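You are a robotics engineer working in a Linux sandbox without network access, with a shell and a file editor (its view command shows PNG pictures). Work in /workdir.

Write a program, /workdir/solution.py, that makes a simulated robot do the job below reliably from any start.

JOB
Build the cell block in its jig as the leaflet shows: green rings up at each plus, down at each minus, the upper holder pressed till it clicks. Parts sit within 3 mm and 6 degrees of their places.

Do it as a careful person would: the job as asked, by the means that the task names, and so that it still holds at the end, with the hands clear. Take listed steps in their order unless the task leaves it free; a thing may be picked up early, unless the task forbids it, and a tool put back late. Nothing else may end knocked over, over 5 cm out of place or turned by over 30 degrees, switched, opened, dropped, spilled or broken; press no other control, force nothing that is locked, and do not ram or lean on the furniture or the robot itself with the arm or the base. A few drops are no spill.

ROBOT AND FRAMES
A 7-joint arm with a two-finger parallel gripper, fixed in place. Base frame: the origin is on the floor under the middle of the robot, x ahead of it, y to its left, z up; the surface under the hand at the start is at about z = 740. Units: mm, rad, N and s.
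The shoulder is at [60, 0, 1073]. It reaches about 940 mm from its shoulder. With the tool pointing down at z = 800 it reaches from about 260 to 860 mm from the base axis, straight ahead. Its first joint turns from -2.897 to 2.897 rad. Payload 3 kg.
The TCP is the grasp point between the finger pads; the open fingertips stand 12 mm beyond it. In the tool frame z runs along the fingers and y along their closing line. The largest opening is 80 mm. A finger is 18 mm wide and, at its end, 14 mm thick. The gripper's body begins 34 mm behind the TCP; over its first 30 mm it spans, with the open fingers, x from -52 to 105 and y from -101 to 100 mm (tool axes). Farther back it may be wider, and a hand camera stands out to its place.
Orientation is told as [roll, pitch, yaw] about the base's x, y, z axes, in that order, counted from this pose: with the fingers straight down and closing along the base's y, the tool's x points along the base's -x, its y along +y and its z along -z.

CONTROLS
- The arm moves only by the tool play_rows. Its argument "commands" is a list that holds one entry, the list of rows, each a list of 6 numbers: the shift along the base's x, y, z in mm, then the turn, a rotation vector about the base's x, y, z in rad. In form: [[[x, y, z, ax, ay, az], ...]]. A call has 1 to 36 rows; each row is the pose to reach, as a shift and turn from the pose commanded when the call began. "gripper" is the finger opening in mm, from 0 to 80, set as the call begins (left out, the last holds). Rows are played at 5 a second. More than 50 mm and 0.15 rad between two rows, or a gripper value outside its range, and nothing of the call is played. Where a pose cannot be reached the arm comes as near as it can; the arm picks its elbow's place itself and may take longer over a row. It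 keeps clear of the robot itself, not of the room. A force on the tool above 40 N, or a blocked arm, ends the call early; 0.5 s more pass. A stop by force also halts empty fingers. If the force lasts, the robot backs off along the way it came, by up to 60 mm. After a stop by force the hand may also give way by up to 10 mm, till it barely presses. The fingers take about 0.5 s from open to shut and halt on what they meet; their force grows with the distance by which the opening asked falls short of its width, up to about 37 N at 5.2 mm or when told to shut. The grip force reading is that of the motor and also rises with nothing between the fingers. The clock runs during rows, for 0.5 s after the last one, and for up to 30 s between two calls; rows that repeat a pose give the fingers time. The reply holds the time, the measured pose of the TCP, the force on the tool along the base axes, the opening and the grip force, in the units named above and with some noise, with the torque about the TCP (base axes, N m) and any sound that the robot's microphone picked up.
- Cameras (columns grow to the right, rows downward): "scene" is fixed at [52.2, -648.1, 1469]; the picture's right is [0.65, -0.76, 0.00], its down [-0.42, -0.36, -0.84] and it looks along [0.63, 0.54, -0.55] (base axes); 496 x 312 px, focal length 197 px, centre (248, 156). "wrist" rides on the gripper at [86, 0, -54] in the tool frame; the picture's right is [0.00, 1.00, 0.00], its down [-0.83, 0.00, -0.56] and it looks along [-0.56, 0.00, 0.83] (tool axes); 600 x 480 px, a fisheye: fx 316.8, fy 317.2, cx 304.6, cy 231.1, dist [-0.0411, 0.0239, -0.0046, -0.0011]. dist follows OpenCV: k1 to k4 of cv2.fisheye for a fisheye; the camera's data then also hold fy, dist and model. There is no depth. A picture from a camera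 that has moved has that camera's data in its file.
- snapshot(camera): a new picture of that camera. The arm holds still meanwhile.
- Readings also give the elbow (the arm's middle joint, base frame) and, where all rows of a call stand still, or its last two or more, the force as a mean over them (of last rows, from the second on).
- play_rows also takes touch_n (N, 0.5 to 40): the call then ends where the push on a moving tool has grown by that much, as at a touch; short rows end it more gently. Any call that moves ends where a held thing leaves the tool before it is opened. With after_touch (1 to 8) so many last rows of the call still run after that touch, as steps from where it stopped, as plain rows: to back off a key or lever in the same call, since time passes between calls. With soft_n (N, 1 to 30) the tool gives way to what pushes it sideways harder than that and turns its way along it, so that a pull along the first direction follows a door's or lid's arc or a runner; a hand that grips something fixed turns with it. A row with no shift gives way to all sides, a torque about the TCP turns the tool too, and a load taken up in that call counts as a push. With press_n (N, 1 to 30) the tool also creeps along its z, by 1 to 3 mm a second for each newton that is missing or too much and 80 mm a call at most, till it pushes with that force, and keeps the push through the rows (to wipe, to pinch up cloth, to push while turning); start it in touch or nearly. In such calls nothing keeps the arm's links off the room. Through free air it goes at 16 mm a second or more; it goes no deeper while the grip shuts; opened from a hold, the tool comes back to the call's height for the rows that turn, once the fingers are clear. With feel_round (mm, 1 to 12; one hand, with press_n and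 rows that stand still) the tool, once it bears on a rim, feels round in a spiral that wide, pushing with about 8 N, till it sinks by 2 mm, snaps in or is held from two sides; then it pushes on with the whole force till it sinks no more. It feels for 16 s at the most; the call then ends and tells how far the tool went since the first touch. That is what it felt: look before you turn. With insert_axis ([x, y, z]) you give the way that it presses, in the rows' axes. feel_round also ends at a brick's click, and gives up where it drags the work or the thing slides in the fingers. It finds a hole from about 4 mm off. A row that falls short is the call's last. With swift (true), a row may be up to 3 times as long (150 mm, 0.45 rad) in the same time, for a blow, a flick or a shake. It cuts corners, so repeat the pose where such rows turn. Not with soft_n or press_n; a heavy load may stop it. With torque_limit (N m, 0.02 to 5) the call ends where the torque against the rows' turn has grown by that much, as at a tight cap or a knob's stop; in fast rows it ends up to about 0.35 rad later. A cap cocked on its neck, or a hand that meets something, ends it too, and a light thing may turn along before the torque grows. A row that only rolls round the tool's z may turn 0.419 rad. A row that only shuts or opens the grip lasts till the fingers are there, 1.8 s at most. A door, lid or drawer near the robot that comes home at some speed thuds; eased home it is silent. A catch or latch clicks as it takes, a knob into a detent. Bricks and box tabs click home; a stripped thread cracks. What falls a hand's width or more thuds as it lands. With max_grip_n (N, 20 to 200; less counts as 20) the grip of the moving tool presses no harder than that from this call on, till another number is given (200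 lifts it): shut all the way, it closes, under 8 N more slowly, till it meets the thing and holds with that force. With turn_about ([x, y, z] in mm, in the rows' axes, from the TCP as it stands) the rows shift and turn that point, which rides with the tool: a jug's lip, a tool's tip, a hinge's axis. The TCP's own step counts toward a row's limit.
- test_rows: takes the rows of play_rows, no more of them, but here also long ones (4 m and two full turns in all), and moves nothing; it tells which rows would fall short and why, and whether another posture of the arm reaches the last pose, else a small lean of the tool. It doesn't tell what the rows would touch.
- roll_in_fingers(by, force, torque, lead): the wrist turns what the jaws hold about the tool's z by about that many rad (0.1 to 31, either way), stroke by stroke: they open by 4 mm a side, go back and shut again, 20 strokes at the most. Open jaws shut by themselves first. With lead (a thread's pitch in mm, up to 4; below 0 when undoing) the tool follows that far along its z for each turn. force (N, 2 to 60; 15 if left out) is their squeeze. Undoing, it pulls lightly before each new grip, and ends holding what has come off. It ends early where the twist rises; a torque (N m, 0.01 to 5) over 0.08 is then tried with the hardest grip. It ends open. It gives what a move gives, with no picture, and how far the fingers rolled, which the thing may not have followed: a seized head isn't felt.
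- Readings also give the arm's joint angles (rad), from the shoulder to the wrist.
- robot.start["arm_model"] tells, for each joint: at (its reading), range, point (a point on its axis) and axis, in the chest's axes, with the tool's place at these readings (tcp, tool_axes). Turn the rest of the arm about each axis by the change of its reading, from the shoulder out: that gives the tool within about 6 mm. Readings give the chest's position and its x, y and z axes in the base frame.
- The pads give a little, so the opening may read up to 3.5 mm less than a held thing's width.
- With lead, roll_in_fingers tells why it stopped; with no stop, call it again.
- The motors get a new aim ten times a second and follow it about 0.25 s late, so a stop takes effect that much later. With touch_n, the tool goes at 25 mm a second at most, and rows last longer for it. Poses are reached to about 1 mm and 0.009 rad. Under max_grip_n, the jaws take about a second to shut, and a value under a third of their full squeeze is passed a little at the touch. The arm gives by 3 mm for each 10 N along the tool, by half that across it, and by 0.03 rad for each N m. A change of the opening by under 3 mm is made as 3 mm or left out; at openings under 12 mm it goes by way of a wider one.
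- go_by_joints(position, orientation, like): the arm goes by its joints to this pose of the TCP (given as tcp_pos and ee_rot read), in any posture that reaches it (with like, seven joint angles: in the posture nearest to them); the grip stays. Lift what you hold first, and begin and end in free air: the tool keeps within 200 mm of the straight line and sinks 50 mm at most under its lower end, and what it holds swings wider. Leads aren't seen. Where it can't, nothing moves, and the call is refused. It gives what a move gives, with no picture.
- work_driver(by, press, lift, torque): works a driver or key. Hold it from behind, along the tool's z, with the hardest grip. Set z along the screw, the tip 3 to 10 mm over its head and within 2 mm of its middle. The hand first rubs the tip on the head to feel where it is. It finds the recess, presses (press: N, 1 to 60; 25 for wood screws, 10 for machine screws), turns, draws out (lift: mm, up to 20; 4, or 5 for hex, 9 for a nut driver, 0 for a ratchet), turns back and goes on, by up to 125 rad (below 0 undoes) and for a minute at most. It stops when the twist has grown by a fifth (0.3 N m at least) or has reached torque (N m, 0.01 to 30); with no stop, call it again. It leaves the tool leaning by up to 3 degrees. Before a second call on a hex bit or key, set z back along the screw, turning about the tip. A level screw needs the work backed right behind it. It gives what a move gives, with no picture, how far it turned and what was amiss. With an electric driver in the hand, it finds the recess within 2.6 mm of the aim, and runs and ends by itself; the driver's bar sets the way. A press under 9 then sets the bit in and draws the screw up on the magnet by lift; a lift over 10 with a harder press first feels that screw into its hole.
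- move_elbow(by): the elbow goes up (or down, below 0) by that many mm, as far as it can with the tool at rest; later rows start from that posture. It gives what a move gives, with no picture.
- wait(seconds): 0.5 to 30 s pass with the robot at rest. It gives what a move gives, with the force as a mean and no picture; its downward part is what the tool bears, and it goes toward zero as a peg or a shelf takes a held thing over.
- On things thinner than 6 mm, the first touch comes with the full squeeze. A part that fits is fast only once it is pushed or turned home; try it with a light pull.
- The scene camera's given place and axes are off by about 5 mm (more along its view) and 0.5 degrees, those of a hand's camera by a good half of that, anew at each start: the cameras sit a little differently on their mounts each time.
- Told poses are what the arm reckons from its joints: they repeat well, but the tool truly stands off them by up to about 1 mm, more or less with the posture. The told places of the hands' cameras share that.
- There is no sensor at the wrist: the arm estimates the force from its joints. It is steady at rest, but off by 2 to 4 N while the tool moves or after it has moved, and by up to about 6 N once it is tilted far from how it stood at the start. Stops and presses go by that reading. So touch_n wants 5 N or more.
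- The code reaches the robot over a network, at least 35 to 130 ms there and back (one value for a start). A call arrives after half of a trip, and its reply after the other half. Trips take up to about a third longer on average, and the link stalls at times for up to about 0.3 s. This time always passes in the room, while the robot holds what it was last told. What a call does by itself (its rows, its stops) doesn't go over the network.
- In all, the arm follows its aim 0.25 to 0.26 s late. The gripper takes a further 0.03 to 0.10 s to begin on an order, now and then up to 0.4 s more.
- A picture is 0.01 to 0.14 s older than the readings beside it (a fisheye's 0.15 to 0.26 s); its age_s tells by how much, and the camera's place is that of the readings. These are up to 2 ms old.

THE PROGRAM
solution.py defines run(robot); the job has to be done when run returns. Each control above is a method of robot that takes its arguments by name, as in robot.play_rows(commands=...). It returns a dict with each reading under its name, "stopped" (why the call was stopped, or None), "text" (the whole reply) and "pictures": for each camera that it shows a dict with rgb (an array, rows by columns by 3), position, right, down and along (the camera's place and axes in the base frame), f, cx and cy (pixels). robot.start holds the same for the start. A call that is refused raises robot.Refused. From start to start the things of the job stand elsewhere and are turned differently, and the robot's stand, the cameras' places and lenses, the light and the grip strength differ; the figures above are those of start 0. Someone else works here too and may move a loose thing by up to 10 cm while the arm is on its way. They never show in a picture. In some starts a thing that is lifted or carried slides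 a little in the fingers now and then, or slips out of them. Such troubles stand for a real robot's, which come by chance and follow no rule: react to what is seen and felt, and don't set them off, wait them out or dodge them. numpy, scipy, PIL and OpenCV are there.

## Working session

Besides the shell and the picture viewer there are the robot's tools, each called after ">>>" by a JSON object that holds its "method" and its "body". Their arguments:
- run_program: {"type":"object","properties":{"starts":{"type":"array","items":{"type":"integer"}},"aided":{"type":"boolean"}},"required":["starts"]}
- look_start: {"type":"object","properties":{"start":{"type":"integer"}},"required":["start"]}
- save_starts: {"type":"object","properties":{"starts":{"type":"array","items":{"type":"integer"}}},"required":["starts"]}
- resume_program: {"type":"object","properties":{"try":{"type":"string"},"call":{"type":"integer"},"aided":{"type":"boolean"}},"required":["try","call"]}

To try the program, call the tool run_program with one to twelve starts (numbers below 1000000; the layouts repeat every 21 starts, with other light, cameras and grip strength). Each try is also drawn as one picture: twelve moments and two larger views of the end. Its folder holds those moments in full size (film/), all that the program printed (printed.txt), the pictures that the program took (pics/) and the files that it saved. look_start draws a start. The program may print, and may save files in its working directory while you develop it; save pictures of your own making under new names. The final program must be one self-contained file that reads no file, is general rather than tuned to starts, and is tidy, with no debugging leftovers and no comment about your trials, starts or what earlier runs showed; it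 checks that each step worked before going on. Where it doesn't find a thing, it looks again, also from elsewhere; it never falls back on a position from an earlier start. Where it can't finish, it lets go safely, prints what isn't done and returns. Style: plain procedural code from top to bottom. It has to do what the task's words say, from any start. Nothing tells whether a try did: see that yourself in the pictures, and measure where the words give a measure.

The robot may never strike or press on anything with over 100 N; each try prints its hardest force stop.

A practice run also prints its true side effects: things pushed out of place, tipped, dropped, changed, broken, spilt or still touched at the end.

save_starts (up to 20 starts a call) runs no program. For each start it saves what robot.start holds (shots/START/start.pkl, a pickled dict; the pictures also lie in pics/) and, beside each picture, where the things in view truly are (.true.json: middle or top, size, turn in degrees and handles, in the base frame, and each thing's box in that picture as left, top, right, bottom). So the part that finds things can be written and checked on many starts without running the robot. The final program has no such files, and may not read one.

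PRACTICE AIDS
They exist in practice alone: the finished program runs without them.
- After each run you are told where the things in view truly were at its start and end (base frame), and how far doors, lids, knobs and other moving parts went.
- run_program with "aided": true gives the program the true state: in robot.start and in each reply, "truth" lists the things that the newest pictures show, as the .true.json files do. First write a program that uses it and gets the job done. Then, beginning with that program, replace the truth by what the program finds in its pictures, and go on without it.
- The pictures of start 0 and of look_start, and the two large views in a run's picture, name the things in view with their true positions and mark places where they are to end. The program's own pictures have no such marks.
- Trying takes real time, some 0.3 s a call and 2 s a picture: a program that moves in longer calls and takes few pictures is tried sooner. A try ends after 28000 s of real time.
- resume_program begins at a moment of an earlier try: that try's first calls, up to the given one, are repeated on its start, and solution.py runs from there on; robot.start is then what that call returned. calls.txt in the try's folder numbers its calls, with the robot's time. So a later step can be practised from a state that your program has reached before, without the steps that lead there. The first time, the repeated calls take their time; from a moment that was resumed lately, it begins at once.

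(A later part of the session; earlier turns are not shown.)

```bash
cd /workdir && ls && wc -l src/*.py && ls runs | tail -30
```

```text
dev
pics
runs
shots
solution.py
src
src_023
src_026
src_031
src_037
start0
  100 src/a_head.py
   91 src/b_pics.py
   72 src/c_models.py
  202 src/d_fit.py
  182 src/e_arm.py
  246 src/f_find.py
  177 src/g_plan.py
  370 src/h_hand.py
  249 src/i_job.py
 1689 total
031_start48
031_start49
031_start50
031_start51
031_start52
031_start53
032_start54
032_start55
032_start56
032_start57
032_start58
032_start59
032_start60
032_start61
032_start63
032_start64
032_start66
032_start72
033_start54
034_start58
035_start54
036_start54
037_start54
037_start55
037_start58
037_start59
037_start64
037_start72
037_start73
037_start74
```

```bash
cd /workdir && cat src/a_head.py src/b_pics.py src/c_models.py
```

```text
"""Build a 2 x 6 cell block in its jig, guided by the hand camera.

Lengths are in mm. A pose is a 4 x 4 matrix in the base frame.
"""
from itertools import product

import cv2
import numpy as np
from scipy.ndimage import gaussian_filter1d, maximum_filter, uniform_filter1d
from scipy.spatial import cKDTree
from scipy.spatial.transform import Rotation

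TABLE = 740.0
SHOULDER = np.array([60.0, 0.0, 1073.0])
FINGERS_DOWN = np.diag([-1.0, 1.0, -1.0])

# What the program knows: the robot, its last reading, the pose last commanded,
# the correction of the camera's mount, and the things on the bench.
S = {}


class Trouble(Exception):
    """A step did not work."""


# ---------------------------------------------------------------- poses

def pose(position=(0, 0, 0), rotation=np.eye(3)):
    T = np.eye(4)
    T[:3, :3], T[:3, 3] = rotation, position
    return T


def turn(axis, degrees):
    return Rotation.from_euler(axis, degrees, degrees=True).as_matrix()


def flat(x, y, z, yaw=0.0):
    return pose((x, y, z), turn('z', yaw))


def nudge(step):
    """The pose of a shift (mm) and a rotation vector (degrees)."""
    return pose(step[:3], Rotation.from_rotvec(np.radians(step[3:])).as_matrix())


def as_step(T):
    return np.r_[T[:3, 3], np.degrees(Rotation.from_matrix(T[:3, :3]).as_rotvec())]


def inv(T):
    return np.linalg.inv(T)


def move(T, points):
    return np.asarray(points, float) @ T[:3, :3].T + T[:3, 3]


def raised(T, height):
    return pose((0, 0, height)) @ T


def backed(T, distance):
    """The tool pose T, drawn back along its fingers."""
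    return T @ pose((0, 0, -distance))


def turned(T, rotation, point):
    """T, turned about a point."""
    return pose(point, rotation) @ pose(-point) @ T


def levelled(T, height):
    return flat(T[0, 3], T[1, 3], height, yaw_of(T))


def yaw_of(T):
    return np.degrees(np.arctan2(T[1, 0], T[0, 0]))


def wrap(degrees, period=360):
    return (degrees + period / 2) % period - period / 2


def bearing(point):
    return np.degrees(np.arctan2(point[1] - SHOULDER[1], point[0] - SHOULDER[0]))


def radius(point):
    return np.hypot(point[0] - SHOULDER[0], point[1] - SHOULDER[1])


def polar(distance, azimuth, z):
    a = np.radians(azimuth)
    return np.array([SHOULDER[0] + distance * np.cos(a), SHOULDER[1] + distance * np.sin(a), z])


def unit(v):
    return v / (np.linalg.norm(v, axis=-1, keepdims=True) + 1e-12)


# ---------------------------------------------------------------- pictures

# Colour classes, one bit each, so that they can be joined with |.
MAT, PURPLE, BLUE, ORANGE, YELLOW, RED, BLACK, GREY, RING, PCB, HIDDEN = (1 << i for i in range(11))
MAT_RGB = np.array([74.0, 140.0, 109.0])


def balance(rgb):
    """Scale the colours so that the bench mat looks the same in any light."""
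    r, g, b = rgb[::4, ::4].reshape(-1, 3).T + 1.0
    mat = (g > 50) & (abs(r / g - 0.53) < 0.16) & (abs(b / g - 0.78) < 0.16)
    if mat.sum() > 400:
        S['gain'] = MAT_RGB / np.median(np.c_[r, g, b][mat], axis=0)
    return (rgb * S.get('gain', 1.0)).astype(np.float32)


def classify(rgb):
    h, s, v = cv2.split(cv2.cvtColor(cv2.GaussianBlur(rgb, (0, 0), 0.6), cv2.COLOR_RGB2HSV))
    rules = [((v < 85) & (s * v < 18), BLACK),
             (s < 0.2, GREY),
             ((h > 243) & (h < 320), PURPLE),
             ((h > 195) & (h <= 243), BLUE),
             ((h >= 320) | (h < 10), RED),
             (h < 36, ORANGE),
             (h < 75, YELLOW),
             ((s > 0.42) & (h < 145) & (v > 140), RING),
             ((s > 0.6) & (h < 152), PCB)]
    return np.select(*zip(*rules), MAT).astype(np.uint16)


def camera_pose(picture):
    u, _, v = np.linalg.svd(np.array([picture[k] for k in ('right', 'down', 'along')], float).T)
    return pose(picture['position'], u @ v)


def project(points):
    """Pixels of points given in the fisheye camera's frame."""
    focal, middle, k = S['lens']
    r = np.hypot(points[..., 0], points[..., 1]) + 1e-9
    a = np.minimum(np.arctan2(r, points[..., 2]), 1.5)
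    return middle + focal * points[..., :2] * (a * np.polyval(k, a * a) / r)[..., None]


def rays(pixels):
    """Directions, in the camera's frame, in which these pixels look."""
    focal, middle, k = S['lens']
    xy = (pixels - middle) / focal
    a = d = np.linalg.norm(xy, axis=-1, keepdims=True) + 1e-9
    for _ in range(6):
        a = d / np.polyval(k, a * a)
    return np.concatenate([xy * np.sin(a) / d, np.cos(a)], -1)


def learn_camera(picture, tool):
    """Note the lens, the camera's place on the tool, and where each pixel looks."""
    S['lens'] = (np.array([picture['f'], picture['fy']]), np.array([picture['cx'], picture['cy']]),
                 np.r_[picture['dist'][::-1], 1.0])
    S['mount'], S['mount error'] = inv(tool) @ camera_pose(picture), np.zeros(6)
    rows, columns = picture['rgb'].shape[:2]
    S['rays'] = rays(np.dstack(np.meshgrid(np.arange(columns), np.arange(rows))).astype(float))


def make_view(picture, opening):
    """A picture with its colour classes; the hand and the dark corners count as hidden."""
    rgb = balance(picture['rgb'].astype(np.float32))
    label = classify(rgb)
    eye, d = S['mount'][:3, 3], S['rays'] @ S['mount'][:3, :3].T
    back = np.maximum(-d[..., 0], 1e-6)
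    fingers = ((eye[2] + (eye[0] - 11) * d[..., 2] / back < 15)
               & ((eye[0] + 9) * abs(d[..., 1]) / back > opening / 2 - 3))
    label[fingers | (back > 2.6 * d[..., 2]) | (S['rays'][..., 2] < 0.5)] = HIDDEN
    label[[0, -1]] = label[:, [0, -1]] = HIDDEN
    return {'rgb': rgb, 'label': label, 'tool': camera_pose(picture) @ inv(S['mount'])}


def camera_of(view):
    return view['tool'] @ nudge(S['mount error']) @ S['mount']


def labels_at(view, pixels):
    rows, columns = view['label'].shape
    return view['label'][np.clip(np.rint(pixels[..., 1]).astype(int), 0, rows - 1),
                         np.clip(np.rint(pixels[..., 0]).astype(int), 0, columns - 1)]



def colour_share(views, points, colours):
    """The share of these points, as far as the views show them, that has one of the colours."""
    label = np.concatenate([labels_at(view, project(move(inv(camera_of(view)), points))) for view in views])
    return ((label & colours) > 0).sum() / max(1, (label != HIDDEN).sum())

# ---------------------------------------------------------------- shapes of the things

def prism(colour, outline, z0, z1):
    """A convex upright solid: its bounding planes, and points along its edges."""
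    a = np.array(outline, float)
    b = np.roll(a, -1, 0)
    sides = np.c_[unit(b - a)[:, ::-1] * (1, -1), np.zeros(len(a))]
    up = np.array([0, 0, 1.0])
    edges = []
    for i, side in enumerate(sides):
        for p, q, other in (((*a[i], z1), (*b[i], z1), up), ((*a[i], z0), (*b[i], z0), -up),
                            ((*a[i], z0), (*a[i], z1), sides[i - 1])):
            p, q = np.array(p), np.array(q)
            count = max(1, int(np.linalg.norm(q - p) / 4))
            edges += [(p + (q - p) * (k + 0.5) / count, unit(q - p), side, other) for k in range(count)]
    return {'colour': colour, 'outline': a, 'z': (z0, z1), 'edges': np.array(edges),
            'normals': np.vstack([sides, up, -up]), 'offsets': np.r_[(sides[:, :2] * a).sum(1), z1, -z0]}


def box(colour, x0, x1, y0, y1, z0, z1):
    (x0, x1), (y0, y1) = sorted((x0, x1)), sorted((y0, y1))
    return prism(colour, [(x0, y0), (x1, y0), (x1, y1), (x0, y1)], z0, z1)


def rod(colour, x, y, r, z0, z1):
    a = np.arange(24) * np.pi / 12
    return prism(colour, np.c_[np.cos(a), np.sin(a)] * r * 1.005 + (x, y), z0, z1)


BOTH = (-1, 1)
COLUMNS = (np.arange(6) - 2.5) * 24.5
SOCKETS = [(u, v) for v in (17.5, -17.5) for u in COLUMNS]
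POCKETS = (-49.0, 0.0, 49.0)
MARKS_AT = -52.0
PARTS = {'lower holder': 1, 'cell': 12, 'board': 1, 'upper holder': 1, 'plate': 3}
SLEEVE = PURPLE | BLUE | RED

# The block's frame has x along its rows and y away from the jig's strip of marks.
# A cell's z points to its plus end.
SHAPES = {
    'jig': [box(GREY, -115, 115, -61.5, 54.9, -8, 0)]
    + [box(ORANGE, s * 40.4, s * 72.5, t * 31.1, t * 40.4, 0, 7.3) for s in BOTH for t in BOTH]
    + [box(ORANGE, s * 84.3, s * 95.4, -14, 14, 0, 8) for s in BOTH],
    'lower holder': [box(BLACK, -73.7, 73.7, -29.9, 29.9, 0, 1.8)]
    + [rod(BLACK, u, v, 11.8, 1.8, 15.3) for u, v in SOCKETS]
    + [box(BLACK, s * 77.5, s * 82.4, -6.9, 6.9, 0, 72.2) for s in BOTH]
    + [box(BLACK, s * 73.7, s * 77.5, -6.9, 6.9, 0, 60.2) for s in BOTH],
    'upper holder': [box(BLUE, -73.5, 73.5, -29.6, 29.6, 9.4, 11.7), box(BLUE, -86.2, 86.2, -7, 7, 9.4, 11.7)]
    + [box(BLUE, -73.5, 73.5, s * 28.7, s * 29.6, 11.7, 14.5) for s in BOTH]
    + [box(BLUE, s * 72.6, s * 73.5, -28.7, 28.7, 11.7, 14.5) for s in BOTH]
    + [box(BLUE, s * 84, s * 86.2, -7, 7, 1, 9.4) for s in BOTH]
    + [rod(BLUE, u, v, 12.1, 0, 9.4) for u, v in SOCKETS],
    'cell': [rod(SLEEVE, 0, 0, 10.25, -35, 25.3), rod(GREY, 0, 0, 10.3, 25.3, 32),
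             rod(SLEEVE, 0, 0, 10.3, 32, 34.8), rod(GREY, 0, 0, 8.3, -35.2, -35),
             rod(RING, 0, 0, 9.9, 34.8, 34.9), rod(GREY, 0, 0, 5.1, 34.9, 35)],
    'board': [box(PCB | RING, -76.9, 76.9, -0.8, 0.8, 0, 65.8)]
    + [box(GREY, s * 33, s * 60, s * -3.5, s * -0.8, 18.2, 28.1) for s in BOTH]
    + [box(BLACK, s * -60, s * -44, s * -2.3, s * -0.8, 16.2, 32) for s in BOTH]
    + [box(BLACK, s * (x - 4.5), s * (x + 4.5), s * -2.3, s * -0.8, 18, 28)
       for s in BOTH for x in (-27.4, -14.4, -1.5, 11.5)],
    'stand': [box(ORANGE, -49.7, 49.7, -30, 30, 0, 6), box(ORANGE, -45.3, 45.3, -11.7, 11.7, 6, 18.5)],
    'plate': [box(GREY, -22.5, 22.5, -27, 27, 0, 0.4), box(GREY, -7, 7, -0.3, 0.3, 0.4, 20)],
    'caddy': [box(YELLOW, -66, 66, -43, 43, 0, 6)]
    + [rod(YELLOW, x, y, 14, 6, 24) for x in (-46, 0, 46) for y in (-23, 23)],
    'leaflet': [box(GREY, -215, 215, 0, 40, 0, 300)],
}


def thing(kind, T):
    return {'kind': kind, 'pose': T}
```

```bash
cd /workdir && cat src/d_fit.py src/e_arm.py
```

```text
# ---------------------------------------------------------------- measuring poses

def first_hits(things, eye, directions):
    """Distance and colour of the first solid on each ray."""
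    distance, colour = np.full(len(directions), np.inf), np.zeros(len(directions), int)
    for item in things:
        back = inv(item['pose'])
        o, d = move(back, eye), directions @ back[:3, :3].T
        for part in SHAPES[item['kind']]:
            along = d @ part['normals'].T + 1e-12
            t = (part['offsets'] - part['normals'] @ o) / along
            enter = np.where(along < 0, t, 0).max(1)
            hit = (enter < np.where(along > 0, t, np.inf).min(1)) & (enter < distance)
            distance[hit], colour[hit] = enter[hit], part['colour']
    return distance, colour


def outline(view, item, scene):
    """Points of a thing where its colour should meet another in this view, with the edge's normal."""
    parts = SHAPES[item['kind']]
    edges = np.vstack([part['edges'] for part in parts])
    colour = np.concatenate([np.full(len(part['edges']), part['colour']) for part in parts])
    camera = camera_of(view)
    seen = inv(camera) @ item['pose']
    sight = inv(seen)[:3, 3] - edges[:, 0]
    keep = (sight * edges[:, 2]).sum(1) * (sight * edges[:, 3]).sum(1) < 0
    keep &= labels_at(view, project(move(seen, edges[:, 0]))) != HIDDEN
    if item['kind'] == 'jig':
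        keep &= edges[:, 0, 2] > -1
    edges, colour, sight = edges[keep], colour[keep], sight[keep]
    points = edges[:, 0]
    pixels = project(move(seen, points))
    outward = np.cross(edges[:, 1], sight)
    outward *= np.sign((outward * (edges[:, 2] + edges[:, 3])).sum(1))[:, None]
    normals = unit(project(move(seen, points + 0.1 * edges[:, 1])) - pixels)[:, ::-1] * (1, -1)
    normals *= np.sign((normals * (project(move(seen, points + 0.1 * unit(outward))) - pixels)).sum(1))[:, None]
    probes = np.vstack([pixels + k * normals for k in (-1.5, 0.3, 2.5)])
    distance, met = first_hits(scene, camera[:3, 3], rays(probes) @ camera[:3, :3].T)
    distance, same = distance.reshape(3, -1), met.reshape(3, -1) == colour
    keep = same[0] & ~same[1:].any(0) & (distance[1] > np.linalg.norm(sight, axis=1) - 3)
    return points[keep], pixels[keep], normals[keep], colour[keep]


def find_edges(view, pixels, normals, colour, reach):
    """How far out along each normal the colour really ends (pixels), and whether it does.

    Mere shading of the thing's own colour counts little.
    """
    s = np.arange(-reach - 3, reach + 3.01, 0.25)
    line = (pixels[:, None] + s[:, None] * normals[:, None]).astype(np.float32)
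    beside = (normals[:, None, ::-1] * (1, -1)).astype(np.float32)
    rgb = sum(cv2.remap(view['rgb'], line + k * beside, None, cv2.INTER_CUBIC) for k in (-1, 0, 1)) / 3
    label = labels_at(view, line)
    inside = ((label & colour[:, None]) > 0).astype(float)
    own = unit((rgb * inside[..., None]).sum(1))[:, None] * np.where(colour == BLACK, 0, 0.85)[:, None, None]
    change = gaussian_filter1d(rgb, 2.5, axis=1, order=1) * 4
    slope = np.linalg.norm(change - unit(own) * (change * own).sum(2, keepdims=True), axis=2)
    inside = uniform_filter1d(inside, 7, axis=1)
    gate = np.clip(inside[:, 4:-20] - inside[:, 20:-4], 0, 1)
    peak = (slope[:, 12:-12] >= slope[:, 11:-13]) & (slope[:, 12:-12] >= slope[:, 13:-11])
    merit = peak * gate * np.sqrt(slope[:, 12:-12]) * np.exp(-0.5 * (s[12:-12] / reach) ** 2)
    i, k = np.arange(len(pixels)), merit.argmax(1)
    a, b, c = (slope[i, k + 12 + j] for j in (-1, 0, 1))
    found = (merit[i, k] > 0) & (gate[i, k] > 0.4) & (b > 3) & (label[i, k + 24] != HIDDEN)
    return s[k + 12] + 0.125 * (a - c) / np.minimum(a - 2 * b + c, -1e-6), found


def fit(item, views, spread, others=(), reaches=(8, 5, 3, 2), pivot=np.eye(4), mount_spread=np.zeros(6), joined=()):
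    """Fit a thing's outline to the views; returns its pose and the share of the outline that matches.

    The spreads say how far the pose (in the frame `pivot` of the thing) and the camera's mount may be off.
    The `joined` things move with it, and their outlines count too.
    """
    start, spreads = item['pose'] @ pivot, np.r_[spread, mount_spread]
    free, x, mount, share = np.flatnonzero(spreads), np.zeros(12), S['mount error'], 0.0
    group = [item, *joined]
    others = [other for other in others if not any(other is member for member in group)]
    offsets = [inv(item['pose']) @ member['pose'] for member in group]

    def placed(x):
        S['mount error'] = mount + x[6:]
        return start @ nudge(x[:6]) @ inv(pivot)

    for reach in reaches:
        matches, expected = [], 0
        moved = [thing(member['kind'], placed(x) @ offset) for member, offset in zip(group, offsets)]
        for view, (member, offset) in product(views, zip(moved, offsets)):
            points, pixels, normals, colour = outline(view, member, moved + others)
            expected += len(points)
            if len(points):
                out, ok = find_edges(view, pixels, normals, colour, reach)
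                matches.append((view, move(offset, points[ok]), (pixels + out[:, None] * normals)[ok], normals[ok]))
        count = sum(len(match[1]) for match in matches)
        if count < 8:
            return item['pose'], 0.0

        def errors(x):
            T = placed(x)
            return np.concatenate([((project(move(inv(camera_of(view)) @ T, points)) - pixels) * normals).sum(1)
                                   for view, points, pixels, normals in matches])

        for _ in range(5):
            e = errors(x)
            J = np.array([(errors(x + 0.01 * np.eye(12)[k]) - e) / 0.01 for k in free]).T
            w = min(1, 30 * len(views) / count) / 0.3 ** 2 / (1 + (e / (0.25 * reach)) ** 2)
            prior = 1 / spreads[free] ** 2
            x[free] -= np.linalg.solve(J.T @ (w[:, None] * J) + np.diag(prior), J.T @ (w * e) + prior * x[free])
        share = (abs(errors(x)) < 1.2).sum() / expected
    return placed(x), share


# ---------------------------------------------------------------- searching

GRID = 2.0


def plan_view(views, middle, half, z):
    """The level z as the views agree on it: a function from colours to a map of their share."""
    x, y = np.meshgrid(*(m + np.arange(-half, half + 1, GRID) for m in middle[:2]))
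    points = np.dstack([x, y, np.full_like(x, z)])
    shares = {}
    for view in views:
        camera = camera_of(view)
        down = (camera[2, 3] - z) / np.linalg.norm(points - camera[:3, 3], axis=2)
        near = down > 0.45
        label = labels_at(view, project(move(inv(camera), points[near])))
        for colour in np.unique(label[label != HIDDEN]):
            shares.setdefault(colour, np.zeros(x.shape, np.float32))[near] += (label == colour) * down[near] ** 3
    total = sum(shares.values()) + np.full(x.shape, 0.01, np.float32)
    return points, lambda colours: sum(share for colour, share in shares.items() if colour & colours) / total


def stencil(shapes, yaw, size):
    """A mask of these outlines, turned by yaw, with weights that add up to one."""
    mask = np.zeros((4 * size, 4 * size), np.uint8)
    for shape, value in shapes:
        corners = shape['outline'] @ turn('z', yaw)[:2, :2].T * 4 / GRID + 2 * size - 0.5
        cv2.fillConvexPoly(mask, np.rint(corners).astype(np.int32), value)
    mask = cv2.resize(mask.astype(np.float32), (size, size), interpolation=cv2.INTER_AREA)
    return mask / mask.sum()


def patch(colours, weight, shapes, holes=()):
    return colours, weight, [(shape, 1) for shape in shapes] + [(hole, 0) for hole in holes]


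def slab(x, y):
    return box(0, -x, x, -y, y, 0, 1)


def disc(r, x=0.0, y=0.0):
    return rod(0, x, y, r, 0, 1)


def blot(colours, x, y):
    """A rectangle of a colour, with something else around it."""
    return [patch(colours, 1, [slab(x - 2, y - 2)]), patch(colours, -1, [slab(x + 10, y + 10)], [slab(x + 3, y + 3)])]


# How things look from above: the level to look at, the turns to try, and patches of colour.
PATTERNS = {
    'jig': (TABLE + 10, range(0, 360, 4),
            [patch(ORANGE, 0.5, SHAPES['jig'][1:]),
             patch(GREY | RED, 0.5, [box(0, -111, 111, -59, 52, 0, 1)], [slab(96, 41)]),
             patch(GREY | RED, -0.5, [box(0, -124, 124, -71, 64, 0, 1)], [box(0, -116, 116, -63, 56, 0, 1)]),
             patch(RED, 1, [box(0, -70, 70, MARKS_AT - 6, MARKS_AT + 6, 0, 1)])]),
    'lower holder': (TABLE + 8, range(0, 180, 4), blot(BLACK, 76, 30)),
    'upper holder': (TABLE + 10, range(0, 180, 4), blot(BLUE, 76, 30)),
    'stand': (TABLE + 10, range(0, 180, 5), blot(ORANGE, 47, 22)),
    'plate': (TABLE, range(0, 180, 6), blot(GREY, 22.5, 27)),
    'caddy': (TABLE + 6, range(0, 180, 5), blot(YELLOW, 66, 43)),
    'leaflet': (TABLE, range(0, 360, 3),
                [patch(GREY, 1, [box(0, -205, 205, 4, 40, 0, 1)]),
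                 patch(GREY, -1, [box(0, -205, 205, -16, -4, 0, 1)]),
                 patch(GREY, -0.5, [box(0, s * 222, s * 250, 0, 20, 0, 1) for s in BOTH])]),
    'plus end': (TABLE + 73, [0], [patch(RING, 1, [disc(9.5)], [disc(5.5)]), patch(GREY, 0.3, [disc(3.5)]),
                                   patch(RING, -1, [disc(17)], [disc(13)])]),
    'minus end': (TABLE + 73, [0], [patch(GREY, 0.8, [disc(7)]), patch(PURPLE, 0.5, [disc(11)], [disc(8.5)]),
                                    patch(GREY, -1, [disc(14)], [disc(11)])]),
    'lying board': (TABLE + 4, range(0, 180, 4), blot(PCB | RING, 77, 33)),
    'lying holder': (TABLE + 28, range(0, 180, 4), blot(BLACK, 76, 20)),
    'sleeve': (TABLE + 17, [0], [patch(PURPLE, 1, [disc(14)]), patch(PURPLE, 0, [disc(35)])]),
}


def search(views, name, middle, half, least):
    """Places within `half` of `middle` that match a pattern, best first: (score, x, y, yaw)."""
    z, yaws, patches = PATTERNS[name]
    extent = max(np.linalg.norm(shape['outline'], axis=1).max() for _, _, shapes in patches for shape, _ in shapes)
    size = 2 * int(extent / GRID) + 3
    points, share = plan_view(views, middle, half + extent, z)
    maps = [np.asarray(share(colours), np.float32) for colours, _, _ in patches]
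    best, best_yaw = np.full(points.shape[:2], -1.0), np.zeros(points.shape[:2])
    for yaw in yaws:
        score = sum(weight * cv2.filter2D(image, -1, stencil(shapes, yaw, size))
                    for image, (_, weight, shapes) in zip(maps, patches))
        best_yaw[score > best], best = yaw, np.maximum(best, score)
    peaks = (best > least) & (best == maximum_filter(best, size // 2))
    peaks &= (abs(points[..., :2] - middle[:2]) <= half).all(2)
    return sorted(zip(best[peaks], points[peaks, 0], points[peaks, 1], best_yaw[peaks]), reverse=True)


# ---------------------------------------------------------------- the arm

CRUISE = 920.0


def tool_pose(position, yaw, lean=(0, 0)):
    """Fingers down, turned by yaw, then leant by a level rotation vector (degrees)."""
    return pose(position, nudge([0, 0, 0, *lean, 0])[:3, :3] @ turn('z', yaw) @ FINGERS_DOWN)


def angles_of(T):
    """The yaw and lean of a tool pose; the yaw is counted the way the wrist can turn."""
    axis = np.cross((0, 0, -1), T[:3, 2])
    lean = unit(axis)[:2] * np.degrees(np.arctan2(np.linalg.norm(axis), -T[2, 2]))
    yaw = yaw_of(nudge([0, 0, 0, *-lean, 0])[:3, :3] @ T[:3, :3] @ FINGERS_DOWN)
    middle = bearing(T[:3, 3]) + 45
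    return np.r_[middle + wrap(yaw - middle), lean]


def reach_left(T):
    """How far the arm is from its limits, roughly in mm: stretched, folded, or with its wrist about to flip over."""
    z = T[:3, 2]
    flange = T[:3, 3] - 207 * z - SHOULDER
    wrist = flange - 88 * unit(flange - (flange @ z) * z)
    length, out = np.linalg.norm(wrist), unit(wrist * (1, 1, 0))
    forearm = np.arcsin(wrist[2] / length) - np.arccos(min(1, (length ** 2 + 47600) / (786 * length))) - 0.21
    bend = np.sin(forearm) * (z @ out) - np.cos(forearm) * z[2] + abs(out[0] * z[1] - out[1] * z[0]) / 2
    least_bend = np.interp(length, (610, 680), (0.25, 0.08))
    return min(719 - length, np.linalg.norm(flange[:2]) - 220, max(300 * (bend - least_bend), 1000 * (-z[2] - 0.96)))


def note(reply):
    S['reading'] = reply
    S['heard'] |= set(str(reply.get('heard')).replace(',', ' ').split())
    S['tool'] = pose(reply['tcp_pos'], Rotation.from_euler('xyz', reply['ee_rot']).as_matrix() @ FINGERS_DOWN)


def leg(a, b, pace):
    """Poses along a straight way from a to b, with a soft start and end; pace is in mm per row."""
    qa, qb = np.r_[a[:3, 3], angles_of(a)], np.r_[b[:3, 3], angles_of(b)]
    change = qb - qa
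    count = int(max(np.linalg.norm(change[:3]) / pace, (abs(change[3]) + np.linalg.norm(change[4:])) / 6) + 1)
    t = np.arange(1, count + 1) / count
    t = t - 0.35 * np.sin(2 * np.pi * t) / (2 * np.pi)
    return [tool_pose(q[:3], q[3], q[4:]) for q in qa + t[:, None] * change]


def follow(path, **options):
    """Play these tool poses; returns why the arm stopped early, if it did."""
    while path:
        rows = []
        for T in path[:36]:
            rotation = Rotation.from_matrix(T[:3, :3] @ S['aim'][:3, :3].T).as_rotvec()
            if np.linalg.norm(rotation) > 2.8:
                break
            rows.append([float(x) for x in np.r_[T[:3, 3] - S['aim'][:3, 3], rotation]])
        note(S['robot'].play_rows(commands=[rows], **options))
        S['aim'], path = path[len(rows) - 1], path[len(rows):]
        stopped = S['reading']['stopped'] or ('out of reach' if 'out of reach' in S['reading']['text'] else None)
        if stopped:
            S['aim'] = S['tool']
            if 'left the tool' in stopped and S['held'] is not None:
                item, S['held'] = S['held'], None
                raise Trouble(f"the {item['kind']} slipped out of the fingers")
            return stopped
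    return None


def through(*targets, pace=34):
    """The path by way of these poses, with a rest at its end."""
    path = [S['aim']]
    for T in targets:
        path += leg(path[-1], T, pace)
    return path[1:] + [path[-1]] * 2


def must(stopped):
    if stopped:
        raise Trouble(f'the arm stopped: {stopped}')


def glide(*targets, pace=34, **options):
    """Go through free air by way of these poses."""
    must(follow(through(*targets, pace=pace), **options))


def aloft(T):
    """The pose above T, drawn in from the back of the bench, where the hand can turn and cruise."""
    p = T[:3, 3]
    return pose(polar(min(radius(p), 680), bearing(p), max(p[2], CRUISE)), T[:3, :3])


def above(T):
    return raised(T, max(0, CRUISE - T[2, 3]))


def route(T):
    """The path up, across and down to T."""
    here = S['aim']
    if np.linalg.norm(as_step(inv(here) @ T)[3:]) < 25 and min(here[2, 3], T[2, 3]) >= CRUISE:
        return through(T)
    return through(above(here), aloft(here), aloft(T), above(T), T)


def unwind():
    """Take up the arm's plainest posture, high over the front of the bench."""
    azimuth = bearing(S['aim'][:3, 3])
    follow(route(tool_pose(polar(460, azimuth, 1020), azimuth)))
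    for distance, height, aside in product((460, 540), (1020, 1120), (0, -5, 5)):
        T, yaw = tool_pose(polar(distance, azimuth + aside, height), azimuth + aside), float(np.radians(azimuth + aside))
        try:
            note(S['robot'].go_by_joints(position=T[:3, 3].tolist(), orientation=[0, 0, yaw],
                                         like=[yaw, -0.3, 0, 2.55, 0, 0.9, 0]))
        except S['robot'].Refused:
            continue
        S['aim'] = S['tool'] if S['reading']['stopped'] else T
        debug('straight', S['reading']['joint angles'], (S['tool'] - T)[:3, 3])
        return


def straighten_arm():
    """Over many moves the elbow wanders round to the side, or the wrist flips over; bring them back in line."""
    joints = S['reading']['joint angles']
    if abs(joints[2]) > 0.5 or abs(joints[4]) > 2:
        unwind()


def travel(T, **options):
    """Go to T; if a joint comes to its end on the way, start over from the plainest posture."""
    stopped = follow(route(T), **options)
    if stopped == 'out of reach':
        unwind()
        stopped = follow(route(T), **options)
    must(stopped)


def settle(T, within=0.25):
    """Correct the arm's small errors until the measured pose is T."""
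    for _ in range(4):
        error = as_step(inv(S['tool']) @ T)
        if np.linalg.norm(error[:2]) < within and abs(error[2]) < 2 * within and abs(error[3:]).max() < within:
            break
        glide(S['aim'] @ nudge(0.7 * error))
    S['aim'] = T


def fingers(opening, **options):
    """Set the fingers, and return the opening at which they come to rest."""
    follow([S['aim']] * 4, gripper=float(opening), **options)
    return S['reading']['opening']


def look():
    return make_view(S['robot'].snapshot(camera='wrist')['pictures']['wrist'], S['reading']['opening'])


def look_from(T, **options):
    travel(T, **options)
    return look()


def facing(target, yaw, distance, slant=0.0, lean=(0, 0)):
    """The tool pose whose camera is `distance` from the target, which it sees `slant` off the fingers' line."""
    T = tool_pose((0, 0, 0), yaw, lean)
    sight = np.array([-np.sin(np.radians(slant)), 0, np.cos(np.radians(slant))])
    return pose(target - T[:3, :3] @ (S['mount'][:3, 3] + distance * sight), T[:3, :3])


def within_reach(T):
    """T, drawn toward the middle of the bench as far as the arm needs."""
    for _ in range(40):
        if reach_left(T) < 8:
            p = T[:3, 3]
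            T = pose(polar(radius(p) + 10 * np.sign(600 - radius(p)), bearing(p), p[2]), T[:3, :3])
    return T


def look_round(point):
    """Close views of a point from three sides."""
    return [look_from(within_reach(above(facing(point, bearing(point) + yaw, 220, 20))), gripper=80.0)
            for yaw in (-40, 20, 80)]
```

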